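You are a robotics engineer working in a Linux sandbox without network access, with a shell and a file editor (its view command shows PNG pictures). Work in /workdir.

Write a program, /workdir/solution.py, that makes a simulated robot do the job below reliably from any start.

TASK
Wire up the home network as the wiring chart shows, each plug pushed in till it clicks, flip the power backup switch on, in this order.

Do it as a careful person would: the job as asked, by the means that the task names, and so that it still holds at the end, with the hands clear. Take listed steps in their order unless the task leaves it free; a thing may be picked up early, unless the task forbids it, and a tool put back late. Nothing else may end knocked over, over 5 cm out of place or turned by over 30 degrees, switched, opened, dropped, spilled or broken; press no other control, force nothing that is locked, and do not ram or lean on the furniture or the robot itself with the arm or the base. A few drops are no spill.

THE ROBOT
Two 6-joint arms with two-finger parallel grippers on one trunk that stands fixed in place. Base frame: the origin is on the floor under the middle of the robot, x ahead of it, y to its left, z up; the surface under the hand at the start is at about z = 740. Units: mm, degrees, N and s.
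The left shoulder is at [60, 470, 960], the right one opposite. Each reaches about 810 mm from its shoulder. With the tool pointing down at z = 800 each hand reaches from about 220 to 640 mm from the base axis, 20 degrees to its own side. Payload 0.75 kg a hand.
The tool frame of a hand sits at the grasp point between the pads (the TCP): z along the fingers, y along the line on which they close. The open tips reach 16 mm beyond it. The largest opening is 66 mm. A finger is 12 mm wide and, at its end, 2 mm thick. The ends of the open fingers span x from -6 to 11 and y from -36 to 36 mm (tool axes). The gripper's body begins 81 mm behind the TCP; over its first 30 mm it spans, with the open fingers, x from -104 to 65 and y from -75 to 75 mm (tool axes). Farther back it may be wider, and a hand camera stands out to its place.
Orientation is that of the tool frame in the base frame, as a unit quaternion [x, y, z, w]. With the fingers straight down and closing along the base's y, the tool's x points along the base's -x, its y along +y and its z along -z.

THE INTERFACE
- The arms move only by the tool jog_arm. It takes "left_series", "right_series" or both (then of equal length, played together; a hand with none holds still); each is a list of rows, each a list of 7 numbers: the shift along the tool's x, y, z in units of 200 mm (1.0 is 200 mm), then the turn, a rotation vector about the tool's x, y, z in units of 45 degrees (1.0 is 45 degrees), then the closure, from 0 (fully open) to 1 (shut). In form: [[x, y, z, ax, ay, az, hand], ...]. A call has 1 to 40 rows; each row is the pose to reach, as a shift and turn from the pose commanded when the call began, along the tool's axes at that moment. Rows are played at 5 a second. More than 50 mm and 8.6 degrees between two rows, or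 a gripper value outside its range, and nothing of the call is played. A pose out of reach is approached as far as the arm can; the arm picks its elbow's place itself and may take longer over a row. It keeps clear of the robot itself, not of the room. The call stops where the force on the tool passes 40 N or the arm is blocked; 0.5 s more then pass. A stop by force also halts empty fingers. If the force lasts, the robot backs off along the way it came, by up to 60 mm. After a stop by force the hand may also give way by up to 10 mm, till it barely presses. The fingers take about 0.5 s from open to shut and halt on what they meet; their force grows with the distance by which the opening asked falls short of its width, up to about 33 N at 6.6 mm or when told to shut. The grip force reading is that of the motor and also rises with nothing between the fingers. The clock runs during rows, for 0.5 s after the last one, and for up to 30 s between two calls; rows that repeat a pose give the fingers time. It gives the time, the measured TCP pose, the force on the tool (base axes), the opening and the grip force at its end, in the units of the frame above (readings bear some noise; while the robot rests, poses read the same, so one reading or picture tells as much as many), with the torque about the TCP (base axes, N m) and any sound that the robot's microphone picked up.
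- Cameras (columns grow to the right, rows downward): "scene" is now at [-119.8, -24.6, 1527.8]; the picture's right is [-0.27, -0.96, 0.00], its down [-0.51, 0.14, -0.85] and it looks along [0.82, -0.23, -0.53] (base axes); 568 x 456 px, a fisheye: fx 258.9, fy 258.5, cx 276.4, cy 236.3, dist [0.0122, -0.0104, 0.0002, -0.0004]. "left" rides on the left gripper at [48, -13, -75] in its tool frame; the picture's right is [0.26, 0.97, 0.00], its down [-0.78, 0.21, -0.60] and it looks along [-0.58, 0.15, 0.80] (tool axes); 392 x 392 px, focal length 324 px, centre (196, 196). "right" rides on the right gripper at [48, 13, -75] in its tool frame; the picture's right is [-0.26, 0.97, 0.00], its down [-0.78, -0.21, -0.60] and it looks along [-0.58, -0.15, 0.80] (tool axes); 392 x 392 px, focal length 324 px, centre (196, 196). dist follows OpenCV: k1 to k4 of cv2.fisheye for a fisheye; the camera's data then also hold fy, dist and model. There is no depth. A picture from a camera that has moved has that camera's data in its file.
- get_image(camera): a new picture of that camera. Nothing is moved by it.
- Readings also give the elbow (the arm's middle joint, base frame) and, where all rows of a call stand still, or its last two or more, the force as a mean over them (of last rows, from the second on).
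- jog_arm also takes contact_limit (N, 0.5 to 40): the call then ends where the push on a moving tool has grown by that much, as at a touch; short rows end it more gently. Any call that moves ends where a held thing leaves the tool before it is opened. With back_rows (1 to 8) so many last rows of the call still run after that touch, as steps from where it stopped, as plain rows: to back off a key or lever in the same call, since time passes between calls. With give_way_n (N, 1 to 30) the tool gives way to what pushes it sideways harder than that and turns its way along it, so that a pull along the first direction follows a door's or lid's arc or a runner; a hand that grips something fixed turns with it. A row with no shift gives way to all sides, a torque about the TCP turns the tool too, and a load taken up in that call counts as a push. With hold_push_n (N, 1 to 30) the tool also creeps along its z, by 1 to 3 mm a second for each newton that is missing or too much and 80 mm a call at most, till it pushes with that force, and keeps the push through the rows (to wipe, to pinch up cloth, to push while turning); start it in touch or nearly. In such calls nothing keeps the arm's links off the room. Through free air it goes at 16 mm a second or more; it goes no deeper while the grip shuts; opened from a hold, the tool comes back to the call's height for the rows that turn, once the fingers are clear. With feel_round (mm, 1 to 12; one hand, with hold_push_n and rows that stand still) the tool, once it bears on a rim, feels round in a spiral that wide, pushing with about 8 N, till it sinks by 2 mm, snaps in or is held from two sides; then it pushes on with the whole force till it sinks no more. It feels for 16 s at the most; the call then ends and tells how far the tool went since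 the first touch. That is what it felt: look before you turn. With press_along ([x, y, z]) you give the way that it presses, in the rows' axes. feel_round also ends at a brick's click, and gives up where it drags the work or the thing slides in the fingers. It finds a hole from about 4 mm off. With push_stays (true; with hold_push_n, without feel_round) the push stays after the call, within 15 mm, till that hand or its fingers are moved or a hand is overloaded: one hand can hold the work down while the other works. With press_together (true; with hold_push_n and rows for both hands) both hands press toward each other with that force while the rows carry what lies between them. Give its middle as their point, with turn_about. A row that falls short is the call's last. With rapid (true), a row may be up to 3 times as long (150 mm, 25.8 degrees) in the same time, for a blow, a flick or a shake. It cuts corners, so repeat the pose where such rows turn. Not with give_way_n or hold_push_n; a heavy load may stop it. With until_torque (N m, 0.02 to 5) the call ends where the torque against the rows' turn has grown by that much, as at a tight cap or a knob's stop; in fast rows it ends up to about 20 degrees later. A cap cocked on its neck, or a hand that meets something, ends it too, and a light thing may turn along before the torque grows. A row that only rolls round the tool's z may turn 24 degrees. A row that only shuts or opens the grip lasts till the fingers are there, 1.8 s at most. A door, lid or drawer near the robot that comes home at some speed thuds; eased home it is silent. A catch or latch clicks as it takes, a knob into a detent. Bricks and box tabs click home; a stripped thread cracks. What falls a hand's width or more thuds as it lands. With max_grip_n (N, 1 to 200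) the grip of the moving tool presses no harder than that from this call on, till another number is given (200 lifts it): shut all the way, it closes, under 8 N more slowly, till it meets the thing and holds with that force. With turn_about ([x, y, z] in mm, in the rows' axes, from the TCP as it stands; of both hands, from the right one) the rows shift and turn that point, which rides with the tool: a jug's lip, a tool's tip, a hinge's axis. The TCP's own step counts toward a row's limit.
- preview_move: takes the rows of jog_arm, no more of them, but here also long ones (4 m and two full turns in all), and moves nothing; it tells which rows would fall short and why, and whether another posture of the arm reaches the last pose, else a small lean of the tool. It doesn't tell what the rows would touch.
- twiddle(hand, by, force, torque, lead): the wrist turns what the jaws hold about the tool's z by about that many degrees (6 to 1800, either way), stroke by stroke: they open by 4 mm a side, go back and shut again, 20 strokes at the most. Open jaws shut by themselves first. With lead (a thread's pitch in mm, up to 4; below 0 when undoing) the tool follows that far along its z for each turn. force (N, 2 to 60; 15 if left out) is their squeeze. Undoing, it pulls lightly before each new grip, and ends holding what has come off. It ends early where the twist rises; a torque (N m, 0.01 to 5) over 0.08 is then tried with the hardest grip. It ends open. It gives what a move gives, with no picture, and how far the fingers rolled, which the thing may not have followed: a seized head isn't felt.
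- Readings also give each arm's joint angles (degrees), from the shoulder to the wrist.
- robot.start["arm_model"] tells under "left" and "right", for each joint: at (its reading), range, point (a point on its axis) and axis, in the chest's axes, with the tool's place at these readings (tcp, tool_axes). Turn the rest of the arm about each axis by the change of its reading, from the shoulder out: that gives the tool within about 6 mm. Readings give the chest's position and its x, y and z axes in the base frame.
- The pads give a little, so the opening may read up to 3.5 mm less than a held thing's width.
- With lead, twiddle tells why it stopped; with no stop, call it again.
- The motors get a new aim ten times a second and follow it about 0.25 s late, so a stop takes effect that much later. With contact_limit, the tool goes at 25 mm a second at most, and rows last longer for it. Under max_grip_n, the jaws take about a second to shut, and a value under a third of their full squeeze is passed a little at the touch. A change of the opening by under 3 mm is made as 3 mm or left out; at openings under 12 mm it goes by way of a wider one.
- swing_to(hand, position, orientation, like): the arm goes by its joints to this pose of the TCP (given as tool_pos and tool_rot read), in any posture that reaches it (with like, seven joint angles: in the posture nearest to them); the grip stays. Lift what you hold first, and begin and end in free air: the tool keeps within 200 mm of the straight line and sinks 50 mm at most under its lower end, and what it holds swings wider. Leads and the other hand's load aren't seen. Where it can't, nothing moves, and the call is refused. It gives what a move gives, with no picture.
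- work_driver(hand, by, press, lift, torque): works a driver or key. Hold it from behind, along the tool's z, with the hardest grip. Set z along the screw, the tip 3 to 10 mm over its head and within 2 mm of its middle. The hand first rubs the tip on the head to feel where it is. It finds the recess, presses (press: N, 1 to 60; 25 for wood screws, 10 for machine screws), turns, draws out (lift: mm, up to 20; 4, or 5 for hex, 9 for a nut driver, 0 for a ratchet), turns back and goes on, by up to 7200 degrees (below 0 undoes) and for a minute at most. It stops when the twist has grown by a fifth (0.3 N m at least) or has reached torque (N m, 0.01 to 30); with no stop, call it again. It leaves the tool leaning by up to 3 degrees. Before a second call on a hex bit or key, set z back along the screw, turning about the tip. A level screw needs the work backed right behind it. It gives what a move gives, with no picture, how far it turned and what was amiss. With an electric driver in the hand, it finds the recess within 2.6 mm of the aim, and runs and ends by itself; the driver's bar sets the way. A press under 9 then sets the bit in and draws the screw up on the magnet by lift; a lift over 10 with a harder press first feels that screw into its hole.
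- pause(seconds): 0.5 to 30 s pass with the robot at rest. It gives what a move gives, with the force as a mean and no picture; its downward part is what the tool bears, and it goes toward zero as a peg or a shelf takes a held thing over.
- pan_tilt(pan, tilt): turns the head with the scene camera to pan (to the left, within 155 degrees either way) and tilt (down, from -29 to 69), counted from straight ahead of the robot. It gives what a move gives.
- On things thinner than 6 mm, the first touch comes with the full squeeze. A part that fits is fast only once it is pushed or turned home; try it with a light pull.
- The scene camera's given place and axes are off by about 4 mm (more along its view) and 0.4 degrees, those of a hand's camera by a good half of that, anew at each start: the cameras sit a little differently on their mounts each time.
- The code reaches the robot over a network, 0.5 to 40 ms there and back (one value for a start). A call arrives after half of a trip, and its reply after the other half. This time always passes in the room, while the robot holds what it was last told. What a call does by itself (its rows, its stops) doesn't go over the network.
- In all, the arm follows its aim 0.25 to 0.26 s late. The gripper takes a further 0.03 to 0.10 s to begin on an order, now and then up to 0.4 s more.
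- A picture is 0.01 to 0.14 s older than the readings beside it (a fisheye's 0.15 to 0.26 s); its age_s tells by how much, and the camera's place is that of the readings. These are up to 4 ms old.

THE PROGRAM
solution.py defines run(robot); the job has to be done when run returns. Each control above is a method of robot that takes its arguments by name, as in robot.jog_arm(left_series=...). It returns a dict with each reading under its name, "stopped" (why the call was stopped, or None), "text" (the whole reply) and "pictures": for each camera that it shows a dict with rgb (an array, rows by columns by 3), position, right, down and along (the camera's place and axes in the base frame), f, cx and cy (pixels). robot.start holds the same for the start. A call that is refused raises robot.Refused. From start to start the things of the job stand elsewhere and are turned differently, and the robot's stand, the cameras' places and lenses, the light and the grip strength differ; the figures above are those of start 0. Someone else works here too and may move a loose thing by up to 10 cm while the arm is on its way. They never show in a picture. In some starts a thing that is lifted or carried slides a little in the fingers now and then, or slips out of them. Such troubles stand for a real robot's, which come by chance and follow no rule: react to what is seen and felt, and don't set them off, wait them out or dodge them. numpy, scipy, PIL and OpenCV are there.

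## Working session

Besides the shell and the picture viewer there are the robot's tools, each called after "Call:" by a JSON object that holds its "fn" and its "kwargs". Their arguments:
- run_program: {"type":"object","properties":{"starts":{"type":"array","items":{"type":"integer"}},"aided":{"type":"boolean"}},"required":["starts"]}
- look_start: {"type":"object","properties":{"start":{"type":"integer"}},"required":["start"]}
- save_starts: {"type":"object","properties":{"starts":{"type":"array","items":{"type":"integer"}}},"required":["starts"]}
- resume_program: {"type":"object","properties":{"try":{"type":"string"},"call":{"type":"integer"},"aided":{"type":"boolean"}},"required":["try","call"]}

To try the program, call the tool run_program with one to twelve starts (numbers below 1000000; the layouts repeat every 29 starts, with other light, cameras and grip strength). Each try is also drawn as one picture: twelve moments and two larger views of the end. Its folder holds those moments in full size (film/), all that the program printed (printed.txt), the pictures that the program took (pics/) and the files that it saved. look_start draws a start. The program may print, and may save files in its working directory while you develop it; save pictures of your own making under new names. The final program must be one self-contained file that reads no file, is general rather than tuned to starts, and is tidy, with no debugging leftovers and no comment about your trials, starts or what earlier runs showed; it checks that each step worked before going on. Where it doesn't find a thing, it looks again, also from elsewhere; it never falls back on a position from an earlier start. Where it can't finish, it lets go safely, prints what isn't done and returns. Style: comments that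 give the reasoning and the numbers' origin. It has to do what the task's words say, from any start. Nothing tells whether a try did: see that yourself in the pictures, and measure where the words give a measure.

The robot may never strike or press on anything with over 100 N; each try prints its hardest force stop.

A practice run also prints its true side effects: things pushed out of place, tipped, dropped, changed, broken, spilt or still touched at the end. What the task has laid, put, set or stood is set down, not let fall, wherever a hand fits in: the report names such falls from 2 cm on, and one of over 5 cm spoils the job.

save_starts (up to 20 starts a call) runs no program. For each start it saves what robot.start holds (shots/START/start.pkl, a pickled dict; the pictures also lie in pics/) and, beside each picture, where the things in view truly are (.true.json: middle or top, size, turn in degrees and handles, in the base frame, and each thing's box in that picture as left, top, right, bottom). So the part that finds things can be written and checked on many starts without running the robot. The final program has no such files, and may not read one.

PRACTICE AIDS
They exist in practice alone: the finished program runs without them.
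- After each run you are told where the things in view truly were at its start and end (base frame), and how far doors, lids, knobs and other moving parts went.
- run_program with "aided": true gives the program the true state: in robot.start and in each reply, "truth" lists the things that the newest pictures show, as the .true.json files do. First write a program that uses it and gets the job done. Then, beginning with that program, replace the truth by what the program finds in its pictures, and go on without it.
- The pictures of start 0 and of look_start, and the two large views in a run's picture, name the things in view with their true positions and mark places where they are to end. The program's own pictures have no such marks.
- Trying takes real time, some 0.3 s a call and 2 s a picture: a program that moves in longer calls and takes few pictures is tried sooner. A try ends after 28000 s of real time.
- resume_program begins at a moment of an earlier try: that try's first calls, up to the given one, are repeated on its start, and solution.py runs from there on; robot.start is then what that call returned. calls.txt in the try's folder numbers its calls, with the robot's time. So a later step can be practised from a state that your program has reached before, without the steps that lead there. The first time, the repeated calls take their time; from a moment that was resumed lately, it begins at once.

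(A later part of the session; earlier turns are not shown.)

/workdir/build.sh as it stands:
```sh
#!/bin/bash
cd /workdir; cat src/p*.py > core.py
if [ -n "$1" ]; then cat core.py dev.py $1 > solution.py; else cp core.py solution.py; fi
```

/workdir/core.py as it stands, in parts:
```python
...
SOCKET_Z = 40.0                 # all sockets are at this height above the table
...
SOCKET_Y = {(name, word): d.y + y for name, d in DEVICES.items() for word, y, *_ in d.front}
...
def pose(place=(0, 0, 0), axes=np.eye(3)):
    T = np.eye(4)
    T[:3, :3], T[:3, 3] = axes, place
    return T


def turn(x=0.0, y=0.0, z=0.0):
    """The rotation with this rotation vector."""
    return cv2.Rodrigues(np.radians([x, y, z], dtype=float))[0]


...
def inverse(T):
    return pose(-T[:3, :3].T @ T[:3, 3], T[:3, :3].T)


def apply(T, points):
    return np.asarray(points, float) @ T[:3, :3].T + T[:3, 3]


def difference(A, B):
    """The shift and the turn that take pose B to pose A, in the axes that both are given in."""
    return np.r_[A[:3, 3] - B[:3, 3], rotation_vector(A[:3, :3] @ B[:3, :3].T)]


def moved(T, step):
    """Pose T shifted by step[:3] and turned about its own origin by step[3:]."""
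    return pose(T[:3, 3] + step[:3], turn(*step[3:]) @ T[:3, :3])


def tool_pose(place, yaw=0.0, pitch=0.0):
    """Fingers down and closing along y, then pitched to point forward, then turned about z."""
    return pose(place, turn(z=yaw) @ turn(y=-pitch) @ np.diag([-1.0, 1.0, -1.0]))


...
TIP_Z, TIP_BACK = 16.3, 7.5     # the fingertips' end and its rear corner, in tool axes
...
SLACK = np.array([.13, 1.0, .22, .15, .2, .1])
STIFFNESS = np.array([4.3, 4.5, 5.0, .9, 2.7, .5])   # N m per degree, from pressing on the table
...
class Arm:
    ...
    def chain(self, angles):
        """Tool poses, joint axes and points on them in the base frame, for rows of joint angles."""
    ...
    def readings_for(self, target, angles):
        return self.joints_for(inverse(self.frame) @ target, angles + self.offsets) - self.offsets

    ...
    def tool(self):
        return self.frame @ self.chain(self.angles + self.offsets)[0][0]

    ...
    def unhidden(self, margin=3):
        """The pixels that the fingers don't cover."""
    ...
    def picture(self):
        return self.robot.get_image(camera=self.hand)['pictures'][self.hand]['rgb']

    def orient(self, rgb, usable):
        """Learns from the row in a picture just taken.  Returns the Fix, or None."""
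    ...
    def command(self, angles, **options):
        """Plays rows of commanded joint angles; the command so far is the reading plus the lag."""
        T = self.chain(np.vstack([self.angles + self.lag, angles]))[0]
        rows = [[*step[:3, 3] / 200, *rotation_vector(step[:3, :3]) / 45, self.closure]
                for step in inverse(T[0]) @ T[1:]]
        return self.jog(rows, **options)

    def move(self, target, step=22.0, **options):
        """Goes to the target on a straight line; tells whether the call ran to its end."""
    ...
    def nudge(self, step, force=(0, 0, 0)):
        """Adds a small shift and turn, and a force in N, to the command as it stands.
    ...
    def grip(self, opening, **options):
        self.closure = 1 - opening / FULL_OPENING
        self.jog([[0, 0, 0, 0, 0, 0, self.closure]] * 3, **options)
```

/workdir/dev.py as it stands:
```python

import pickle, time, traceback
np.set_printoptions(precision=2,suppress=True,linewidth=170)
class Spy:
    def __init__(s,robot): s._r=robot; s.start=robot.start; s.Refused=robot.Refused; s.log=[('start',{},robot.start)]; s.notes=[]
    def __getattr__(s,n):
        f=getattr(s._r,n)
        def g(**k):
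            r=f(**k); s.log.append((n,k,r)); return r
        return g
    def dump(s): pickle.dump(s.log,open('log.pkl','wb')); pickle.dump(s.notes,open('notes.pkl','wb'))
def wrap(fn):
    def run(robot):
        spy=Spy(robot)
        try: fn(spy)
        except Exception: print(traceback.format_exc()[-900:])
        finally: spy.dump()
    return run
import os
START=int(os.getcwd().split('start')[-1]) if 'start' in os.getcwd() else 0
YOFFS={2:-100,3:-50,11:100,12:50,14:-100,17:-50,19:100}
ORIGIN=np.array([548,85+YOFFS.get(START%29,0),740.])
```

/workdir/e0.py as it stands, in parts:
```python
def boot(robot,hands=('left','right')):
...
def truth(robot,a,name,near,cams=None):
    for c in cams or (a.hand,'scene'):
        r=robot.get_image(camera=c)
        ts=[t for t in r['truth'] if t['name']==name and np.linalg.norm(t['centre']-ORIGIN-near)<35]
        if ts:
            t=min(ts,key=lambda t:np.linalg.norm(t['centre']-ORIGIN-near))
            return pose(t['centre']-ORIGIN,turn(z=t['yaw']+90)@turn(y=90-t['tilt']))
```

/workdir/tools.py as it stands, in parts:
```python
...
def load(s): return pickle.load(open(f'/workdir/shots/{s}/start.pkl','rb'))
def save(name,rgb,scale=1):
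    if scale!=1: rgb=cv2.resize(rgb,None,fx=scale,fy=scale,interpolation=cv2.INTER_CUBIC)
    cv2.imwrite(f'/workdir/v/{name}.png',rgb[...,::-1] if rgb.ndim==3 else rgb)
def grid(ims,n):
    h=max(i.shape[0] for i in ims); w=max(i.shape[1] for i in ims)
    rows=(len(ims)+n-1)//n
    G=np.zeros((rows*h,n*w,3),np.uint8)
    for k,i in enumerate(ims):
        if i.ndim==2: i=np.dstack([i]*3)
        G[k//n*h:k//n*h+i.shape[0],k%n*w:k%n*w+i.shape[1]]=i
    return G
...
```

Call:
{"fn": "run_program", "kwargs": {"starts": [0,29,58,87], "aided": true}}

```text
start 0: the program ran to its end; ended at 341 s after 391 calls; force stops 5, the hardest at 40 N; side effects: net yellow lead b is still touched; picture: runs/016_start0/film.png
truly, at the start (base frame, mm): yellow network lead middle [392.0, 312.0, 743.0]; yellow network plug middle [526.0, 315.0, 746.0], turned -99.0 degrees; yellow network plug middle [515.0, 254.0, 746.0], turned -102.0 degrees; orange power lead middle [365.0, 107.0, 743.0]; orange power plug middle [456.0, 146.0, 746.0], turned -84.0 degrees; orange power plug middle [462.0, 85.0, 746.0], turned -84.0 degrees; black power lead middle [297.0, 338.0, 745.0]; black power plug middle [392.0, 361.0, 746.0], turned -91.0 degrees; black power plug middle [387.0, 338.0, 750.0], turned -71.0 degrees; blue network lead middle [290.0, -149.0, 743.0]; blue network plug middle [398.0, -131.0, 746.0], turned -97.0 degrees; blue network plug middle [391.0, -192.0, 746.0], turned -97.0 degrees; purple usb lead middle [396.0, -240.0, 743.0]; purple usb plug middle [505.0, -246.0, 745.0], turned -111.0 degrees; green audio lead middle [390.0, -56.0, 743.0]; green audio plug middle [507.0, -28.0, 745.0], turned -91.0 degrees
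truly, at the end (base frame, mm): yellow network lead middle [392.0, 345.0, 751.0]; yellow network plug middle [525.0, 315.0, 746.0], turned -104.0 degrees; yellow network plug middle [500.0, 390.0, 781.0], turned -90.0 degrees; orange power lead middle [365.0, 107.0, 743.0]; black power lead middle [301.0, 349.0, 745.0]; blue network lead middle [290.0, -149.0, 743.0]; blue network plug middle [391.0, -192.0, 746.0], turned -97.0 degrees; purple usb lead middle [396.0, -240.0, 743.0]; purple usb plug middle [483.0, -304.0, 745.0], turned -111.0 degrees; green audio lead middle [390.0, -56.0, 743.0]; blue tape gun middle [412.0, 614.0, 769.0], turned 10.0 degrees; memory module middle [400.0, -615.0, 769.0], turned -90.0 degrees; memory module middle [444.0, -615.0, 769.0], turned -90.0 degrees; network card middle [484.0, -612.0, 778.0], turned -90.0 degrees; graphics card middle [540.0, -614.0, 782.0], turned -90.0 degrees; slotted foam holder middle [518.0, -615.0, 754.0], turned -90.0 degrees
truly, parts that move: power backup switch turns from -11 (shut) to 11 (open) degrees: -11 at the start, -11 to -11 on the way, -11 at the end
(0, 0) [-0.1 -0.6 -0. ] snap 1.1/0 2.0/1 2.3/1 3.2/3 3.9/4 4.4/6 6.3/7 7.1/6 7.8/7 8.3/8 8.7/10 8.8/12 9.0/15 9.3/17 9.5/20 10.4/22 10.9/23 11.1/25 stop [11. -0. -0.  3.] [-0.3 -1.2 -1.9] [ 0. -0.  7.]
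(1.2, 0) [ 0.7  0.4 -0.1] stop -0.2/0 1.6/2 2.4/1 3.2/2 4.3/3 4.8/3 6.8/5 7.2/3 7.5/5 7.8/7 7.8/10 8.0/13 8.3/15 8.4/18 8.6/21 stop [8. 0. 0. 4.] [-0.3 -1.  -0.9] [-0. -0.  7.]
(0, 1.2) [-0.   0.6  0.1] snap -0.1/0 1.6/2 1.5/1 2.0/4 2.5/6 3.5/8 4.4/8 5.8/9 7.5/9 7.7/8 8.0/10 8.6/12 9.0/14 9.7/16 11.0/17 11.5/17 13.4/19 [13.  0.  0.  0.] [-0.1  0.   1.1] [-25.   1.  -1.]
(0, -1.2) [-0.  -2.2 -0.1] stop 0.8/0 1.0/0 1.0/3 1.5/6 3.2/8 3.1/7 3.2/10 3.1/13 3.3/16 3.3/19 stop [2. 0. 0. 0.] [ 0.1 -1.6 -2.5] [-3. -0.  8.]
(-1.2, 0) [-0.9  0.3 -0.2] stop 1.7/0 2.5/0 2.9/1 2.9/3 3.1/6 3.1/9 3.1/12 3.2/15 3.3/18 3.5/21 3.5/24 stop [ 2. -1. -1.  4.] [ 0.6 -0.2  0.3] [-0. -1.  7.]
(0, 2.5) [0.1 2.7 0.1] face 0.3/0 0.3/2 0.4/5 0.5/8 0.5/11 0.6/14 0.7/16 [0. 0. 3. 1.] [ 0.2 -0.2  0.1] [-28.   1.   3.]
(0, -2.5) [-0.3 -2.5  0. ] stop 0.5/0 1.0/3 2.4/4 2.6/4 2.6/7 2.6/10 2.9/13 2.9/15 2.9/18 3.0/21 3.0/24 stop [ 2. -0.  0.  2.] [-0.1 -1.4 -1.5] [-2. -2.  7.]
(2.5, 0) [ 2.7 -0.1 -0. ] face 0.0/0 0.3/3 0.3/6 0.3/9 0.4/12 0.3/15 0.4/18 [ 0.  3. -1.  3.] [-0.2 -0.5  0.3] [-32.   2.   3.]
(0, 0) [-0.  -0.1 -0.1] face 1.5/0 2.3/0 2.3/1 2.4/4 2.4/7 2.4/10 2.5/13 2.5/16 [2. 0. 0. 2.] [-0.2 -0.8 -0.1] [-30.   2.   1.]

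start 29: the program ran to its end; ended at 301 s after 338 calls; force stops 0; side effects: net orange lead a is still touched; picture: runs/016_start29/film.png
truly, at the start (base frame, mm): yellow network lead middle [392.0, 312.0, 743.0]; yellow network plug middle [526.0, 315.0, 746.0], turned -99.0 degrees; yellow network plug middle [515.0, 254.0, 746.0], turned -102.0 degrees; orange power lead middle [365.0, 107.0, 743.0]; orange power plug middle [456.0, 147.0, 746.0], turned -84.0 degrees; orange power plug middle [462.0, 85.0, 746.0], turned -84.0 degrees; black power lead middle [297.0, 338.0, 745.0]; black power plug middle [392.0, 361.0, 746.0], turned -91.0 degrees; black power plug middle [386.0, 339.0, 750.0], turned -71.0 degrees; blue network lead middle [290.0, -149.0, 743.0]; blue network plug middle [398.0, -131.0, 746.0], turned -97.0 degrees; blue network plug middle [391.0, -192.0, 746.0], turned -97.0 degrees; purple usb lead middle [396.0, -240.0, 743.0]; green audio lead middle [390.0, -56.0, 743.0]; green audio plug middle [507.0, -28.0, 745.0], turned -91.0 degrees; green audio plug middle [506.0, -90.0, 745.0], turned -91.0 degrees
truly, at the end (base frame, mm): yellow network lead middle [392.0, 312.0, 743.0]; yellow network plug middle [515.0, 254.0, 746.0], turned -102.0 degrees; orange power lead middle [413.0, 124.0, 752.0]; orange power plug middle [509.0, 151.0, 769.0], turned -91.0 degrees; black power lead middle [297.0, 338.0, 745.0]; blue network lead middle [290.0, -149.0, 743.0]; blue network plug middle [391.0, -192.0, 746.0], turned -97.0 degrees; purple usb lead middle [396.0, -240.0, 743.0]; purple usb plug middle [483.0, -304.0, 745.0], turned -111.0 degrees; green audio lead middle [390.0, -56.0, 743.0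]; power backup switch middle [606.0, 245.0, 811.0], turned to -11.0 degrees (shut -11.0, open 11.0); wiring chart middle [786.0, 43.0, 923.0], turned -92.0 degrees; memory module middle [400.0, -615.0, 769.0], turned -90.0 degrees; memory module middle [444.0, -615.0, 769.0], turned -90.0 degrees; network card middle [484.0, -612.0, 778.0], turned -90.0 degrees; graphics card middle [540.0, -614.0, 782.0], turned -90.0 degrees
truly, parts that move: power backup switch turns from -11 (shut) to 11 (open) degrees: -11 at the start, -11 to -11 on the way, -11 at the end
(0, 0) [-0.3 -0.1  0.1] snap 0.3/0 1.7/3 2.3/2 2.7/4 2.9/6 4.2/8 4.8/8 4.8/10 5.6/13 6.0/14 8.6/16 [9. 1. 1. 1.] [-0.6 -0.5 -0.1] [-17.   6.  -0.]
(1.2, 0) [ 0.2 -0.1 -0. ] snap 1.1/0 1.7/1 2.2/3 3.0/5 3.1/5 4.3/8 5.2/8 5.3/9 6.1/12 6.6/13 10.0/15 [10.  0. -0.  1.] [ 0.  -0.  -0.2] [-22.   9.   1.]
(0, 1.2) [ 0.   1.2 -0.1] snap 0.1/0 1.0/2 2.5/3 2.6/2 2.7/5 2.9/8 4.1/11 4.3/11 5.9/13 6.1/12 8.4/15 [ 9.  1. -0.  1.] [-0.3  0.6  0.3] [-18.   7.  -1.]
(0, -1.2) [-0.8 -1.1 -0.1] snap 0.2/0 0.2/3 2.8/6 3.0/2 2.9/5 4.7/8 5.1/7 5.0/9 5.8/12 6.0/13 10.0/16 [10.  0. -0.  1.] [-0.1 -0.1 -0.6] [-25.   9.   0.]
(-1.2, 0) [-1.2 -0.6  0. ] snap -0.1/0 1.1/3 1.2/3 1.7/6 2.5/8 2.9/9 4.2/11 4.5/11 5.0/13 6.2/15 9.6/15 [10. -0.  0.  0.] [-0.5 -0.1 -0.2] [-17.   5.  -1.]
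(0, 2.5) [-0.3  3.3 -0. ] snap 0.5/0 0.8/1 1.7/3 2.5/4 3.1/5 3.4/7 5.0/9 5.5/8 5.5/10 5.9/13 9.5/15 [9. 0. 0. 2.] [ 0.3 -0.6  0.8] [-19.   8.  -0.]
(0, -2.5) [-0.2 -2.6  0.1] snap 0.7/0 1.4/3 1.4/4 1.3/7 3.3/11 3.9/9 4.7/10 5.0/11 5.6/13 6.1/15 9.6/17 [ 9.  0. -0. -2.] [ 0.4 -0.5 -1.4] [-19.   7.  -2.]
(2.5, 0) [ 2.5  0.8 -0.2] snap 0.4/0 0.4/1 1.4/4 1.9/5 2.9/7 4.4/7 4.7/6 5.0/9 5.4/11 5.7/13 9.4/15 [10.  0. -0.  1.] [-0.6  0.1 -0.8] [-21.   8.  -2.]
pivoted [-1.06  1.09 -2.23 10.84 -4.57 -4.85]

start 58: the program ran to its end; ended at 197 s after 222 calls; force stops 3, the hardest at 40 N; side effects: net purple lead a is still touched; picture: runs/016_start58/film.png
truly, at the start (base frame, mm): yellow network lead middle [392.0, 312.0, 743.0]; yellow network plug middle [526.0, 315.0, 746.0], turned -99.0 degrees; yellow network plug middle [515.0, 254.0, 746.0], turned -102.0 degrees; orange power lead middle [365.0, 107.0, 743.0]; orange power plug middle [456.0, 146.0, 746.0], turned -84.0 degrees; orange power plug middle [462.0, 85.0, 746.0], turned -84.0 degrees; black power lead middle [297.0, 338.0, 745.0]; black power plug middle [392.0, 361.0, 746.0], turned -91.0 degrees; black power plug middle [387.0, 338.0, 750.0], turned -71.0 degrees; blue network lead middle [290.0, -149.0, 743.0]; blue network plug middle [398.0, -131.0, 746.0], turned -97.0 degrees; blue network plug middle [391.0, -192.0, 746.0], turned -97.0 degrees; purple usb lead middle [396.0, -240.0, 743.0]; purple usb plug middle [483.0, -304.0, 745.0], turned -111.0 degrees; green audio lead middle [390.0, -56.0, 743.0]; green audio plug middle [507.0, -28.0, 745.0], turned -91.0 degrees
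truly, at the end (base frame, mm): yellow network lead middle [392.0, 312.0, 743.0]; yellow network plug middle [526.0, 315.0, 746.0], turned -99.0 degrees; yellow network plug middle [515.0, 254.0, 746.0], turned -102.0 degrees; orange power lead middle [365.0, 107.0, 743.0]; orange power plug middle [456.0, 146.0, 746.0], turned -84.0 degrees; orange power plug middle [462.0, 85.0, 746.0], turned -84.0 degrees; black power lead middle [297.0, 338.0, 745.0]; black power plug middle [392.0, 361.0, 746.0], turned -91.0 degrees; black power plug middle [387.0, 338.0, 750.0], turned -71.0 degrees; blue network lead middle [290.0, -149.0, 743.0]; purple usb lead middle [391.0, -241.0, 752.0]; purple usb plug middle [501.0, -214.0, 778.0], turned -90.0 degrees; purple usb plug middle [484.0, -305.0, 745.0], turned -106.0 degrees; green audio lead middle [390.0, -56.0, 743.0]; power backup switch middle [606.0, 245.0, 811.0], turned to -11.0 degrees (shut -11.0, open 11.0); blue tape gun middle [412.0, 614.0, 769.0], turned 10.0 degrees
truly, parts that move: power backup switch turns from -11 (shut) to 11 (open) degrees: -11 at the start, -11 to -11 on the way, -11 at the end
(0, 0) [ 0.4 -0.2  0.3] stop 1.2/0 1.3/1 2.0/3 2.3/5 2.7/7 3.7/9 3.9/10 4.0/12 4.2/15 4.4/18 4.5/20 4.7/23 5.0/26 stop [ 4.  0. -0.  5.] [ 0.3 -1.1 -0.5] [-3. -2.  8.]
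(1.2, 0) [ 1.2 -0.  -0. ] stop 0.1/0 0.3/2 0.6/5 2.0/7 2.3/7 2.8/9 2.8/11 2.9/14 2.9/17 2.9/20 2.9/23 stop [2. 0. 0. 2.] [-0.  -0.7  0.1] [-3.  0.  8.]
(0, 1.2) [-0.   0.   0.1] stop 0.2/0 1.6/2 2.1/2 2.3/4 2.6/6 2.6/8 2.6/11 2.7/15 2.7/18 2.8/21 2.7/24 stop [2. 1. 0. 2.] [-0.1 -0.2 -0.1] [-6. -3.  7.]
(0, -1.2) [ 0.4 -2.   0. ] face 0.0/0 0.1/3 0.2/6 0.3/9 0.1/12 0.1/15 0.2/18 [ 0.  1. -4.  2.] [-0.2  0.3  0.5] [-31. -10.   4.]
(-1.2, 0) [-0.9 -0.3 -0.2] face 1.7/0 2.0/0 2.0/3 1.9/6 1.9/9 2.0/12 2.1/15 2.1/18 [1. 0. 0. 2.] [ 0.3 -1.1  0.2] [-35. -11.   6.]
pivoted [ -0.93  -0.39  -0.84 -10.86  -0.78   3.33]

start 87: the program ran to its end; ended at 199 s after 204 calls; force stops 1, the hardest at 40 N; side effects: net green lead b is still touched; picture: runs/016_start87/film.png
truly, at the start (base frame, mm): yellow network lead middle [392.0, 312.0, 743.0]; yellow network plug middle [526.0, 315.0, 746.0], turned -99.0 degrees; yellow network plug middle [515.0, 254.0, 746.0], turned -102.0 degrees; orange power lead middle [365.0, 107.0, 743.0]; orange power plug middle [456.0, 146.0, 746.0], turned -84.0 degrees; orange power plug middle [462.0, 85.0, 746.0], turned -84.0 degrees; black power lead middle [297.0, 338.0, 745.0]; black power plug middle [392.0, 361.0, 746.0], turned -91.0 degrees; black power plug middle [387.0, 338.0, 750.0], turned -71.0 degrees; blue network lead middle [290.0, -149.0, 743.0]; blue network plug middle [398.0, -131.0, 746.0], turned -97.0 degrees; blue network plug middle [391.0, -192.0, 746.0], turned -97.0 degrees; purple usb lead middle [396.0, -240.0, 743.0]; purple usb plug middle [505.0, -246.0, 745.0], turned -111.0 degrees; green audio lead middle [390.0, -56.0, 743.0]; green audio plug middle [507.0, -28.0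, 745.0], turned -91.0 degrees
truly, at the end (base frame, mm): yellow network lead middle [392.0, 312.0, 743.0]; yellow network plug middle [526.0, 315.0, 746.0], turned -99.0 degrees; yellow network plug middle [515.0, 254.0, 746.0], turned -102.0 degrees; orange power lead middle [365.0, 107.0, 743.0]; orange power plug middle [456.0, 146.0, 746.0], turned -84.0 degrees; orange power plug middle [462.0, 85.0, 746.0], turned -84.0 degrees; black power lead middle [297.0, 338.0, 745.0]; black power plug middle [392.0, 361.0, 746.0], turned -91.0 degrees; black power plug middle [387.0, 338.0, 750.0], turned -71.0 degrees; blue network lead middle [290.0, -150.0, 743.0]; purple usb lead middle [396.0, -240.0, 743.0]; green audio lead middle [394.0, -95.0, 753.0]; green audio plug middle [507.0, -133.0, 779.0], turned -88.0 degrees; power backup switch middle [606.0, 245.0, 811.0], turned to -11.0 degrees (shut -11.0, open 11.0); wiring chart middle [786.0, 43.0, 923.0], turned -92.0 degrees; blue tape gun middle [412.0, 614.0, 769.0], turned 10.0 degrees
truly, parts that move: power backup switch turns from -11 (shut) to 11 (open) degrees: -11 at the start, -11 to -11 on the way, -11 at the end
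(0, 0) [ 1.   0.1 -0.1] snap 0.5/0 2.0/3 2.1/2 2.5/5 3.7/7 4.7/7 6.2/7 7.9/7 8.2/5 8.4/8 8.9/10 9.5/12 9.7/14 10.3/16 13.4/18 [13.  0.  0. -1.] [ 0.  -0.7  0.1] [-15.  -3.  -1.]
(1.2, 0) [ 1.3 -0.3 -0. ] snap 0.1/0 0.9/3 1.3/4 3.7/6 4.8/3 6.8/3 7.3/1 8.1/3 8.3/4 9.0/6 9.0/8 10.2/11 13.1/11 [13.  0. -0.  1.] [0.2 0.  0.3] [-17. -10.   3.]
(0, 1.2) [-0.5  1.2  0.1] stop 1.2/0 1.8/0 2.9/2 3.6/2 4.4/3 4.6/4 7.3/7 7.8/3 7.8/5 8.2/8 9.1/10 9.2/11 9.4/14 10.1/16 10.1/18 10.2/21 10.2/24 10.4/27 stop [10.  0. -0.  3.] [-0.2 -0.3 -0.4] [-4. -1.  6.]
(0, -1.2) [-0.1 -1.6 -0. ] snap 0.6/0 0.7/1 1.2/4 3.6/6 4.1/2 4.6/4 6.5/6 7.3/5 8.2/5 8.9/6 9.2/8 9.9/10 10.1/11 11.2/14 14.1/14 [14. -0. -0.  1.] [0.2 0.1 0.1] [-19.  -9.  -1.]
pivoted [ -0.96  -0.52  -0.58 -10.17  -0.72   6.88]
```

```bash
cd /workdir && cat > e6.py <<'EOF'
def press(a,free,target,force,point):
    (T,), (axes,), (points,) = a.chain(a.angles + a.offsets)
    torques = np.cross(axes, apply(inverse(a.frame),point) - points) @ (a.frame[:3, :3].T @ force) / 1000
    aim = a.readings_for(target, a.angles) + free + torques / STIFFNESS
    stopped = a.command([(a.angles + a.lag + aim) / 2, aim, aim])['stopped']
    a.lag = np.zeros(6) if stopped else aim - a.angles
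    return not stopped
def unroll(H):
    x=H[:3,0];z=np.cross(x,[0,1,0]);z/=np.linalg.norm(z)
    return pose(H[:3,3],np.c_[x,np.cross(z,x),z])
def main(robot):
    h,name,c,yaw,p,sock,L=(('left','yellow network plug',(515,254),-12,22,('modem','LAN'),51),('right','blue network plug',(391,-192),-7,33,('router','LAN 1'),51),('right','purple usb plug',(505,-246),-21,22,('desktop disk','USB'),47),('right','green audio plug',(506,-90),0,30,('mini computer','AUDIO'),52))[START//29%4]
    arms,row=boot(robot,[h]);a=arms[h]
    if START//29%4==1: sock=('mini computer','LAN')
    P=pose(np.r_[c,746]-ORIGIN,turn(z=yaw))
    R=tool_pose((0,0,0),yaw,p);g=pose(apply(P,(0,0,0))*[1,1,0]+[0,0,1.2])@R@pose((-TIP_BACK,0,-TIP_Z));g=pose(-4*P[:3,0])@g
    a.grip(34);a.move(pose((-20,0,100))@g);a.move(pose((0,0,25))@g);a.orient(a.picture(),a.unhidden());a.move(pose((0,0,5))@g);a.move(g);a.picture()
    a.grip(0);a.picture()
    a.move(pose((-25,0,40))@a.tool)
    inh=lambda T:unroll(inverse(a.tool)@T)
    H=[inh(truth(robot,a,name,a.tool[:3,3])@pose((L/2,0,0)))];H0=H[0]
    S=pose((0,SOCKET_Y[sock],SOCKET_Z))
    hand=lambda:moved(H[-1],np.mean([difference(x,H[-1]) for x in H],0))
    def see(): 
        T=truth(robot,a,name,a.tool[:3,3]);return T if T is None else T@pose((L/2,0,0))
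    for dy,dz in((0,0),(1.2,0),(0,1.2),(0,-1.2),(-1.2,0),(0,0),(.8,.8),(-.8,-.8),(.8,-.8),(-.8,.8),(0,2.5),(0,-2.5),(2.5,0),(0,0)):
        G=pose((0,dy,dz))@S
        a.move(pose((-42,0,0))@G@inverse(hand()));H=[inh(see())]
        a.move(pose((-24,0,0))@G@inverse(hand()));a.orient(a.picture(),a.unhidden())
        owed=0;F=0;out=[];res='?';lags=[]
        for i in range(30):
            off=difference(a.tool@hand(),G)
            if off[0]<-3: H.append(inh(see()));off=difference(a.tool@hand(),G)
            step=3.5 if off[0]<-7 else 1.5
            if off[0]<-1: lags.append(a.lag)
            a.nudge(np.r_[step,-.4*off[1:]]);now=difference(a.tool@hand(),S)
            if now[0]>-.5: break
        at=now;free=np.mean(lags[-3:],0);f0=np.array(a.reply[h+'_force'])
        for i in range(30):
            tip=(a.tool@hand())[:3,3]
            ok=press(a,free,pose(tip+[1.2,0,0])@inverse(hand()),(F,0,0),tip);before=now;now=difference(a.tool@hand(),S)
            f=np.array(a.reply[h+'_force'])
            out.append(f"{now[0]:.1f}/{F:.0f}" if ok else 'stop')
            if a.reply.get('heard'): res=a.reply['heard'];break
            if not ok: res='stop';break
            if now[0]<3.2 and F>12: res='face';break
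            if F>22: res='stuck';break
            F=max(0,F+2.6*(1.2-(now[0]-before[0])))
        T=see()
        print((dy,dz),at[[1,2]].round(1),res,' '.join(out[-7:]),now[1:].round(1),difference(T,S)[[0,1,2,4,5]].round(),f.round(),flush=True)
        if ok: press(a,0*free,pose((-1,0,0))@a.tool,(0,0,0),tip)
        a.lag=np.clip(a.lag,-SLACK,SLACK)
        ok=a.move(pose((-8,0,0))@a.tool,step=2) and a.move(pose((-20,0,0))@a.tool,step=5)
        if not ok: print('   pull',a.reply['stopped'][:90]);ok=a.move(pose((-30,0,0))@a.tool,step=4)
        T=see()
        if T is None or not ok or a.opening<5: print('stuck',a.opening);break
        H=[inh(T)]
        if np.abs(difference(H[0],H0)).max()>10: print('pivoted',difference(H[0],H0));break
run=wrap(main)
EOF
./build.sh "e0.py e6.py"
```

```text
(no output)
```

Call:
{"fn": "run_program", "kwargs": {"starts": [0,29,58,87], "aided": true}}

```text
start 0: the program ran to its end; ended at 513 s after 592 calls; force stops 0; side effects: net yellow lead b is still touched; picture: runs/017_start0/film.png
truly, at the start (base frame, mm): yellow network lead middle [392.0, 312.0, 743.0]; yellow network plug middle [526.0, 315.0, 746.0], turned -99.0 degrees; yellow network plug middle [515.0, 254.0, 746.0], turned -102.0 degrees; orange power lead middle [365.0, 107.0, 743.0]; orange power plug middle [456.0, 146.0, 746.0], turned -84.0 degrees; orange power plug middle [462.0, 85.0, 746.0], turned -84.0 degrees; black power lead middle [297.0, 338.0, 745.0]; black power plug middle [392.0, 361.0, 746.0], turned -91.0 degrees; black power plug middle [387.0, 338.0, 750.0], turned -71.0 degrees; blue network lead middle [290.0, -149.0, 743.0]; blue network plug middle [398.0, -131.0, 746.0], turned -97.0 degrees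; blue network plug middle [391.0, -192.0, 746.0], turned -97.0 degrees; purple usb lead middle [396.0, -240.0, 743.0]; purple usb plug middle [505.0, -246.0, 745.0], turned -111.0 degrees; green audio lead middle [390.0, -56.0, 743.0]; green audio plug middle [507.0, -28.0, 745.0], turned -91.0 degrees
truly, at the end (base frame, mm): yellow network lead middle [395.0, 353.0, 750.0]; yellow network plug middle [524.0, 316.0, 746.0], turned -108.0 degrees; yellow network plug middle [511.0, 390.0, 779.0], turned -90.0 degrees; orange power lead middle [365.0, 107.0, 743.0]; black power lead middle [302.0, 355.0, 745.0]; blue network lead middle [290.0, -149.0, 743.0]; blue network plug middle [398.0, -131.0, 746.0], turned -97.0 degrees; blue network plug middle [391.0, -192.0, 746.0], turned -97.0 degrees; purple usb lead middle [396.0, -240.0, 743.0]; purple usb plug middle [483.0, -304.0, 745.0], turned -111.0 degrees; green audio lead middle [390.0, -56.0, 743.0]; blue tape gun middle [412.0, 614.0, 769.0], turned 10.0 degrees; memory module middle [400.0, -615.0, 769.0], turned -90.0 degrees; memory module middle [444.0, -615.0, 769.0], turned -90.0 degrees; network card middle [484.0, -612.0, 778.0], turned -90.0 degrees; graphics card middle [540.0, -614.0, 782.0], turned -90.0 degrees
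truly, parts that move: power backup switch turns from -11 (shut) to 11 (open) degrees: -11 at the start, -11 to -11 on the way, -11 at the end
(0, 0) [-0.1 -0.8] snap 6.6/5 7.1/4 7.7/6 8.6/8 8.7/8 9.2/11 11.7/13 [-0.3 -0.3  0.3  0.2 -0.2] [12.  0.  0.  0.  0.] [-17.   2.   0.]
(1.2, 0) [ 0.3 -0.3] snap 7.0/2 7.6/4 8.1/6 9.1/8 9.4/8 11.4/11 13.1/9 [-0.6 -0.5  0.   0.1  0. ] [14.  0.  0.  0.  0.] [-19.   4.   4.]
(0, 1.2) [-0.2  1.3] snap 7.9/6 8.3/7 8.5/9 9.0/12 9.2/14 11.4/16 13.2/14 [-0.1  0.  -0.1 -0.  -0.1] [12.  0. -0.  1.  0.] [-25.   2.   2.]
(0, -1.2) [-0.2 -1.6] snap 6.6/7 7.5/4 7.9/5 8.2/7 8.8/9 9.5/11 12.1/12 [-0.6 -1.1  0.2  0.2 -0.2] [11.  0. -0. -2.  0.] [-16.   1.   0.]
(-1.2, 0) [-1.  -0.2] snap 6.8/4 7.5/6 7.9/8 9.0/10 9.2/10 11.6/12 13.2/9 [-0.4 -0.4  0.1 -0.  -0.1] [12.  0.  0.  0.  0.] [-18.   1.   1.]
(0, 0) [0.7 0.2] snap 7.2/3 7.4/4 8.6/7 9.2/7 9.4/8 11.4/11 12.6/9 [-0.5 -0.3  0.4  0.1 -0.3] [12.  0.  0.  0.  0.] [-14.   1.   3.]
(0.8, 0.8) [0.7 0.4] snap 7.0/4 7.2/7 7.4/9 8.5/12 9.0/12 9.1/14 12.9/17 [-0.5 -0.4 -0.  -0.1 -0.1] [12.  0.  0.  0.  0.] [-15.   0.  -3.]
(-0.8, -0.8) [-0.8 -1.3] snap 6.5/4 7.5/7 8.0/7 8.3/9 9.0/11 11.0/13 11.7/11 [-0.2 -0.7  0.2  0.2  0. ] [11.  0.  0. -1.  0.] [-17.   1.   2.]
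(0.8, -0.8) [ 0.6 -1.2] snap 6.0/6 7.5/5 7.9/5 8.3/7 9.1/9 9.3/10 12.3/12 [-0.2 -0.7  0.1  0.1 -0.2] [11.  0.  0. -1.  0.] [-15.   1.   1.]
(-0.8, 0.8) [-0.1  1.6] snap 7.1/3 7.5/4 7.6/6 8.1/9 8.9/11 9.4/12 13.2/14 [-0.4  0.1  0.2  0.2 -0. ] [12.  0.  0.  2.  0.] [-18.   2.  -1.]
(0, 2.5) [0.1 1.5] snap 6.5/6 7.3/3 7.8/4 8.0/6 8.6/8 9.0/10 12.2/12 [-0.1  0.3  0.3 -0.1 -0.4] [12.  0. -0.  1.  0.] [-13.  -0.   0.]
(0, -2.5) [-0.1 -1.6] snap 7.1/5 7.4/6 7.7/8 8.0/10 8.6/13 9.2/14 11.9/16 [-0.1 -0.9  0.4  0.2 -0.5] [11. -0. -0. -2. -1.] [-17.   0.  -2.]
(2.5, 0) [2.6 0.3] face 0.0/0 0.1/3 0.2/6 0.3/9 0.4/12 0.6/14 [ 2.6 -1.8  0.   0.5  0.3] [ 0.  3. -1.  1.  1.] [-29.   2.   6.]
(0, 0) [-0.1  0.5] snap 7.5/4 8.0/7 8.8/8 9.1/9 9.6/12 11.4/14 12.6/12 [-0.1 -0.2  0.5  0.2  0.2] [12.  0.  0.  0.  0.] [-17.   2.   0.]

start 29: the program ran to its end; ended at 516 s after 582 calls; force stops 1, the hardest at 40 N; side effects: net blue lead b is still touched; picture: runs/017_start29/film.png
truly, at the start (base frame, mm): yellow network lead middle [392.0, 312.0, 743.0]; yellow network plug middle [526.0, 315.0, 746.0], turned -99.0 degrees; yellow network plug middle [515.0, 254.0, 746.0], turned -102.0 degrees; orange power lead middle [365.0, 107.0, 743.0]; orange power plug middle [456.0, 147.0, 746.0], turned -84.0 degrees; orange power plug middle [462.0, 85.0, 746.0], turned -84.0 degrees; black power lead middle [297.0, 338.0, 745.0]; black power plug middle [392.0, 361.0, 746.0], turned -91.0 degrees; black power plug middle [386.0, 339.0, 750.0], turned -71.0 degrees; blue network lead middle [290.0, -149.0, 743.0]; blue network plug middle [398.0, -131.0, 746.0], turned -97.0 degrees; blue network plug middle [391.0, -192.0, 746.0], turned -97.0 degrees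; purple usb lead middle [396.0, -240.0, 743.0]; green audio lead middle [390.0, -56.0, 743.0]; green audio plug middle [507.0, -28.0, 745.0], turned -91.0 degrees; green audio plug middle [506.0, -90.0, 745.0], turned -91.0 degrees
truly, at the end (base frame, mm): yellow network lead middle [392.0, 312.0, 743.0]; yellow network plug middle [526.0, 315.0, 746.0], turned -99.0 degrees; yellow network plug middle [515.0, 254.0, 746.0], turned -102.0 degrees; orange power lead middle [365.0, 107.0, 743.0]; orange power plug middle [456.0, 147.0, 746.0], turned -84.0 degrees; orange power plug middle [462.0, 85.0, 746.0], turned -84.0 degrees; black power lead middle [297.0, 338.0, 745.0]; black power plug middle [392.0, 361.0, 746.0], turned -91.0 degrees; black power plug middle [386.0, 339.0, 750.0], turned -71.0 degrees; blue network lead middle [416.0, -30.0, 753.0]; blue network plug middle [487.0, -111.0, 747.0], turned -151.0 degrees; blue network plug middle [505.0, -47.0, 776.0], turned -90.0 degrees; purple usb lead middle [397.0, -235.0, 743.0]; green audio lead middle [390.0, -52.0, 743.0]; green audio plug middle [508.0, -28.0, 745.0], turned -93.0 degrees; green audio plug middle [505.0, -89.0, 745.0], turned -95.0 degrees
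truly, parts that move: power backup switch turns from -11 (shut) to 11 (open) degrees: -11 at the start, -11 to -11 on the way, -11 at the end
(0, 0) [-0.5  0.3] snap 8.0/4 8.2/5 8.4/8 8.8/10 8.9/12 9.6/15 11.8/16 [ 0.7 -0.6 -0.5 -0.1  0.6] [11.  0.  0. -1.  0.] [-16.  -7.   1.]
(1.2, 0) [ 2.9 -0.4] face 0.2/0 0.3/2 0.3/5 0.5/8 0.5/11 0.5/14 [11.9 -5.2 -0.2  0.1  0.1] [ 0. 11. -5.  0.  0.] [-26. -16.   6.]
(0, 1.2) [0.  2.1] snap 6.7/5 7.2/4 7.6/6 8.0/8 8.1/10 9.0/13 11.8/14 [ 0.7 -0.  -0.2 -0.1 -0. ] [12.  0.  0.  0.  0.] [-16.  -8.   2.]
(0, -1.2) [-1.2 -2. ] snap 7.5/6 7.6/5 8.0/8 8.8/10 9.0/11 9.6/14 13.2/15 [ 0.7 -0.7 -0.2 -0.5  0.1] [12.  0. -0. -2.  0.] [-17.  -8.   2.]
(-1.2, 0) [-0.5 -0.6] snap 7.1/5 7.5/7 8.2/9 9.1/10 9.3/11 11.5/13 12.7/11 [ 0.5 -0.4 -0.3 -0.2  0.2] [12.  0.  0. -1.  0.] [-15. -10.   3.]
(0, 0) [ 0.5 -0.4] snap 7.4/5 7.5/7 8.0/10 8.3/12 9.0/14 11.0/15 12.3/14 [ 0.3 -0.2 -0.3 -0.3  0. ] [12.  0.  0.  0.  0.] [-17.  -8.   2.]
(0.8, 0.8) [0.4 0.3] snap 7.3/7 7.6/10 8.3/12 8.5/14 9.2/17 10.3/18 13.1/18 [ 0.7 -0.3 -0.5 -0.4  0.7] [12.  0.  0.  0.  0.] [-20. -10.  -1.]
(-0.8, -0.8) [-1.5 -1.4] snap 7.5/4 7.9/7 8.2/9 9.1/11 9.6/12 9.6/14 12.6/17 [ 0.  -0.6 -0.6 -0.2  0.1] [12.  0.  0. -1.  0.] [-14.  -3.  -1.]
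(0.8, -0.8) [ 0.8 -0.8] snap 7.4/6 8.1/6 8.2/8 8.6/11 8.5/13 10.6/16 12.5/14 [ 0.7 -0.4 -0.8 -0.4  0.6] [12.  0.  0. -1.  1.] [-17. -10.   0.]
(-0.8, 0.8) [-0.7 -0. ] stop 8.7/13 8.9/15 9.2/18 10.0/20 11.0/21 11.3/22 stop [ 0.6 -1.2 -1.1 -0.  -0.4] [11.  1. -0. -2. -1.] [-4. -6.  3.]
(0, 2.5) [-0.4  1.5] snap 6.9/4 7.4/7 8.4/9 8.7/9 8.8/11 9.4/14 12.6/16 [ 1.  -0.1 -0.4 -0.3  0.5] [12.  0.  0.  0.  0.] [-13.  -4.  -1.]
(0, -2.5) [-0.7 -2.7] snap 7.6/8 7.6/8 7.9/11 8.2/14 9.2/16 9.4/17 12.4/19 [ 0.8 -1.1 -0.2 -0.4 -0.1] [12.  0. -0. -2.  0.] [-12.   1.  -2.]
(2.5, 0) [2.9 0.3] face -0.3/0 0.0/3 -0.1/5 -0.1/9 0.0/12 0.0/15 [ 4.5 -0.5 -0.4 -0.2 -0.1] [0. 4. 0. 0. 0.] [-18.  -6.   3.]
(0, 0) [-0.6 -0.2] snap 6.6/8 7.5/10 7.9/11 8.7/13 9.0/14 9.3/16 12.2/18 [ 0.7  0.1 -0.7 -0.3  0.1] [12.  0.  0.  0.  0.] [-19.  -7.   0.]

start 58: the program ran to its end; ended at 454 s after 544 calls; force stops 0; side effects: net purple lead a is still touched; picture: runs/017_start58/film.png
truly, at the start (base frame, mm): yellow network lead middle [392.0, 312.0, 743.0]; yellow network plug middle [526.0, 315.0, 746.0], turned -99.0 degrees; yellow network plug middle [515.0, 254.0, 746.0], turned -102.0 degrees; orange power lead middle [365.0, 107.0, 743.0]; orange power plug middle [456.0, 146.0, 746.0], turned -84.0 degrees; orange power plug middle [462.0, 85.0, 746.0], turned -84.0 degrees; black power lead middle [297.0, 338.0, 745.0]; black power plug middle [392.0, 361.0, 746.0], turned -91.0 degrees; black power plug middle [387.0, 338.0, 750.0], turned -71.0 degrees; blue network lead middle [290.0, -149.0, 743.0]; blue network plug middle [398.0, -131.0, 746.0], turned -97.0 degrees; blue network plug middle [391.0, -192.0, 746.0], turned -97.0 degrees; purple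 usb lead middle [396.0, -240.0, 743.0]; purple usb plug middle [483.0, -304.0, 745.0], turned -111.0 degrees; green audio lead middle [390.0, -56.0, 743.0]; green audio plug middle [507.0, -28.0, 745.0], turned -91.0 degrees
truly, at the end (base frame, mm): yellow network lead middle [392.0, 312.0, 743.0]; yellow network plug middle [526.0, 315.0, 746.0], turned -99.0 degrees; yellow network plug middle [515.0, 254.0, 746.0], turned -102.0 degrees; orange power lead middle [365.0, 107.0, 743.0]; orange power plug middle [456.0, 146.0, 746.0], turned -84.0 degrees; orange power plug middle [462.0, 85.0, 746.0], turned -84.0 degrees; black power lead middle [297.0, 338.0, 745.0]; black power plug middle [392.0, 361.0, 746.0], turned -91.0 degrees; black power plug middle [387.0, 338.0, 750.0], turned -71.0 degrees; blue network lead middle [290.0, -149.0, 743.0]; blue network plug middle [391.0, -192.0, 746.0], turned -97.0 degrees; purple usb lead middle [400.0, -246.0, 753.0]; purple usb plug middle [505.0, -214.0, 779.0], turned -90.0 degrees; green audio lead middle [390.0, -56.0, 743.0]; power backup switch middle [606.0, 245.0, 811.0], turned to -11.0 degrees (shut -11.0, open 11.0); blue tape gun middle [412.0, 614.0, 769.0], turned 10.0 degrees
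truly, parts that move: power backup switch turns from -11 (shut) to 11 (open) degrees: -11 at the start, -11 to -11 on the way, -11 at the end
(0, 0) [ 0.3 -0. ] snap 2.9/5 3.3/6 3.6/8 3.9/10 4.7/12 5.3/14 8.1/15 [ 0.4 -0.2 -0.3 -0.1  0.4] [8. 0. 0. 0. 0.] [-15.  -2.  -1.]
(1.2, 0) [ 0.1 -1.1] snap 2.4/5 2.8/6 3.4/8 3.9/10 4.5/11 5.0/13 7.6/15 [ 0.3 -0.5 -0.1  0.1  0.2] [ 7.  0.  0. -1.  1.] [-17.  -5.  -0.]
(0, 1.2) [0.7 0.3] snap 2.4/5 2.7/6 3.7/9 4.7/9 4.8/10 5.0/13 7.9/15 [ 0.8 -0.  -0.4 -0.1  0.5] [8. 0. 0. 0. 0.] [-16.  -5.  -1.]
(0, -1.2) [ 0.5 -0.8] snap 2.6/4 2.8/6 3.6/9 4.3/10 4.8/11 5.3/13 8.8/15 [ 0.3 -0.8 -0.2 -0.2  0.1] [ 8.  0.  0. -1.  0.] [-19.  -4.  -0.]
(-1.2, 0) [-0.4  0.1] snap 2.2/5 2.4/6 3.4/9 3.8/9 4.8/11 5.3/12 8.2/14 [ 0.2 -0.3 -0.6  0.   0.1] [8. 0. 0. 0. 0.] [-18.  -6.   1.]
(0, 0) [-0.  -0.5] snap 2.4/4 2.8/7 3.7/9 4.2/10 4.7/12 5.2/13 8.4/15 [ 0.6 -0.6 -0.7  0.   0.9] [8. 0. 0. 0. 1.] [-18.  -3.  -0.]
(0.8, 0.8) [0.9 0.3] snap 2.6/6 3.6/9 4.1/9 4.8/11 5.2/12 6.3/15 9.1/15 [ 0.6  0.1 -0.3  0.   0.4] [ 8.  0. -0.  1.  0.] [-18.  -5.  -1.]
(-0.8, -0.8) [-0.6 -0.2] snap 2.0/2 2.6/4 3.4/6 4.3/7 4.5/8 5.0/10 8.1/12 [ 0.4 -0.4  0.1  0.1 -0.3] [8. 0. 0. 0. 0.] [-17.  -5.   1.]
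(0.8, -0.8) [ 1.4 -0. ] snap 3.0/7 3.8/9 4.7/10 4.9/11 5.2/13 7.5/16 9.3/13 [ 0.6 -0.2 -0.2 -0.1  0.1] [10.  0.  0.  0.  0.] [-20.  -7.   2.]
(-0.8, 0.8) [-0.9  0.1] snap 2.6/5 3.5/8 3.7/9 4.6/11 4.9/12 6.0/15 8.9/15 [ 0.2 -0.4 -0.5  0.2  0.1] [8. 0. 0. 0. 0.] [-20.  -8.  -1.]
(0, 2.5) [0.3 1.8] snap 2.6/6 3.1/7 3.6/9 4.2/11 4.9/12 5.2/13 8.0/16 [ 0.3  0.4 -0.5 -0.4  0.3] [ 7.  0. -0.  1.  1.] [-17.  -5.  -1.]
(0, -2.5) [ 0.1 -2.7] face 0.1/0 0.4/2 0.5/4 0.5/7 0.3/10 0.4/14 [ 1.1 -5.  -0.2  0.3 -0.3] [ 0.  1. -4.  0.  0.] [-26.  -7.   5.]
(2.5, 0) [ 2.6 -0.7] face 0.2/0 0.2/3 0.2/6 0.3/9 0.1/12 0.2/15 [ 3.5 -2.2 -0.3  0.3  0.2] [ 0.  3. -1.  1.  0.] [-27.  -8.   4.]
(0, 0) [0.4 0.1] snap 2.3/5 2.7/7 3.6/9 4.5/10 4.9/11 5.2/13 7.3/15 [ 0.3 -0.2 -0.5 -0.   0.5] [7. 0. 0. 0. 1.] [-17.  -4.  -1.]

start 87: the program ran to its end; ended at 492 s after 563 calls; force stops 0; side effects: net green lead b is still touched; picture: runs/017_start87/film.png
truly, at the start (base frame, mm): yellow network lead middle [392.0, 312.0, 743.0]; yellow network plug middle [526.0, 315.0, 746.0], turned -99.0 degrees; yellow network plug middle [515.0, 254.0, 746.0], turned -102.0 degrees; orange power lead middle [365.0, 107.0, 743.0]; orange power plug middle [456.0, 146.0, 746.0], turned -84.0 degrees; orange power plug middle [462.0, 85.0, 746.0], turned -84.0 degrees; black power lead middle [297.0, 338.0, 745.0]; black power plug middle [392.0, 361.0, 746.0], turned -91.0 degrees; black power plug middle [387.0, 338.0, 750.0], turned -71.0 degrees; blue network lead middle [290.0, -149.0, 743.0]; blue network plug middle [398.0, -131.0, 746.0], turned -97.0 degrees; blue network plug middle [391.0, -192.0, 746.0], turned -97.0 degrees; purple usb lead middle [396.0,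 -240.0, 743.0]; purple usb plug middle [505.0, -246.0, 745.0], turned -111.0 degrees; green audio lead middle [390.0, -56.0, 743.0]; green audio plug middle [507.0, -28.0, 745.0], turned -91.0 degrees
truly, at the end (base frame, mm): yellow network lead middle [392.0, 312.0, 743.0]; yellow network plug middle [526.0, 315.0, 746.0], turned -99.0 degrees; yellow network plug middle [515.0, 254.0, 746.0], turned -102.0 degrees; orange power lead middle [365.0, 107.0, 743.0]; orange power plug middle [456.0, 146.0, 746.0], turned -84.0 degrees; orange power plug middle [462.0, 85.0, 746.0], turned -84.0 degrees; black power lead middle [297.0, 338.0, 745.0]; black power plug middle [392.0, 361.0, 746.0], turned -91.0 degrees; black power plug middle [387.0, 338.0, 750.0], turned -71.0 degrees; blue network lead middle [290.0, -150.0, 743.0]; purple usb lead middle [396.0, -240.0, 743.0]; green audio lead middle [394.0, -93.0, 752.0]; green audio plug middle [508.0, -133.0, 779.0], turned -90.0 degrees; power backup switch middle [606.0, 245.0, 811.0], turned to -11.0 degrees (shut -11.0, open 11.0); wiring chart middle [786.0, 43.0, 923.0], turned -92.0 degrees; blue tape gun middle [412.0, 614.0, 769.0], turned 10.0 degrees
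truly, parts that move: power backup switch turns from -11 (shut) to 11 (open) degrees: -11 at the start, -11 to -11 on the way, -11 at the end
(0, 0) [0.7 0.4] snap 8.5/5 8.6/6 9.3/9 9.4/11 9.8/13 10.1/16 14.0/18 [-0.3 -0.5 -0.4 -0.4  0.4] [14.  0.  0. -1.  1.] [-14.  -1.  -1.]
(1.2, 0) [ 1. -1.] snap 8.3/1 8.8/2 9.1/4 9.4/6 9.7/8 10.1/11 14.0/13 [ 0.3 -0.3 -0.3 -0.3  0.1] [14.  0.  0.  0.  0.] [-18.  -8.   2.]
(0, 1.2) [-0.3  1.1] snap 7.5/2 8.6/4 8.7/5 9.0/8 9.5/10 12.2/12 14.3/8 [ 0.4 -0.3 -0.3  0.1  0.2] [14.  0.  0.  0.  0.] [-17. -11.   3.]
(0, -1.2) [ 0.5 -1.5] snap 8.2/6 9.3/8 9.4/8 9.7/11 10.2/13 12.6/15 14.4/12 [ 0.2 -0.4 -0.6 -0.1  0.1] [14.  0.  0.  0.  0.] [-19. -10.   1.]
(-1.2, 0) [-0.9  0.7] snap 8.2/2 8.5/3 9.4/5 9.5/6 9.7/9 10.1/12 13.5/14 [ 0.3 -0.2 -0.2 -0.4  0.3] [13.  0.  0.  0.  0.] [-10.  -1.  -2.]
(0, 0) [1.6 2.1] face 0.1/0 0.5/2 0.5/4 0.6/7 0.4/10 0.4/14 [ 2.8  1.3 -0.2  0.3 -0.1] [0. 3. 2. 0. 0.] [-22.  -7.   3.]
(0.8, 0.8) [1.4 1.2] snap 8.7/2 9.1/5 9.1/7 9.5/10 9.5/12 9.9/15 13.3/17 [ 0.4 -0.3 -0.6 -0.4  0.2] [13.  0.  0. -1.  0.] [-13.  -2.  -4.]
(-0.8, -0.8) [-0.2 -0.2] snap 7.6/4 8.5/7 8.6/7 9.4/10 9.8/11 11.6/14 12.8/12 [ 0.3 -0.4 -0.1 -0.3  0.4] [13.  0.  0.  0.  0.] [-17.  -7.   0.]
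(0.8, -0.8) [ 1.1 -1. ] face 0.1/0 0.3/2 0.3/4 0.3/7 0.3/10 0.2/14 [ 2.  -1.5 -0.3  0.1 -0.4] [-0.  2. -1.  0. -1.] [-20.  -6.   4.]
(-0.8, 0.8) [0.2 2.1] snap 7.2/3 7.8/3 8.4/5 8.9/6 9.7/8 10.0/9 12.8/11 [ 0.1 -0.2 -0.5 -0.1 -0.1] [13.  0.  0.  0.  0.] [-17.  -8.   1.]
(0, 2.5) [-0.8  3. ] face 0.1/0 0.2/2 0.2/5 0.3/8 0.3/11 0.4/14 [ 0.7  2.4  0.   0.5 -0.6] [-0.  1.  3.  0. -1.] [-20.  -6.   4.]
(0, -2.5) [-0.8 -3.2] face -0.1/0 -0.1/3 0.0/6 0.0/9 0.2/12 [ 0.4 -4.4 -0.1  0.3 -0.3] [ 0.  0. -4.  0.  0.] [-23. -10.   4.]
(2.5, 0) [ 2.8 -0.9] face 0.0/0 0.0/3 0.2/6 0.2/9 0.3/12 [ 3.9 -2.4 -0.2  0.3 -0.3] [ 0.  4. -2.  0.  0.] [-20.  -7.   5.]
(0, 0) [ 0.6 -0.3] snap 7.4/6 7.9/5 8.3/7 8.6/9 9.4/12 9.8/13 13.2/15 [ 0.2 -0.2 -0.5 -0.1  0.1] [13.  0.  0.  0.  0.] [-17.  -8.  -0.]
```

```bash
cd /workdir && cat > t3.py <<'EOF'
from tools import *
ims=[]
for run in ['017_start0','016_start29','017_start58','017_start87']:
    L=pickle.load(open(f'runs/{run}/log.pkl','rb'))
    P=[r['pictures'][k['camera']]['rgb'] for n,k,r in L if n=='get_image' and k['camera']!='scene']
    ims+= [P[10],P[12],P[13],P[15]]
save('a',grid(ims,4))
EOF
python t3.py
```

```text
(no output)
```

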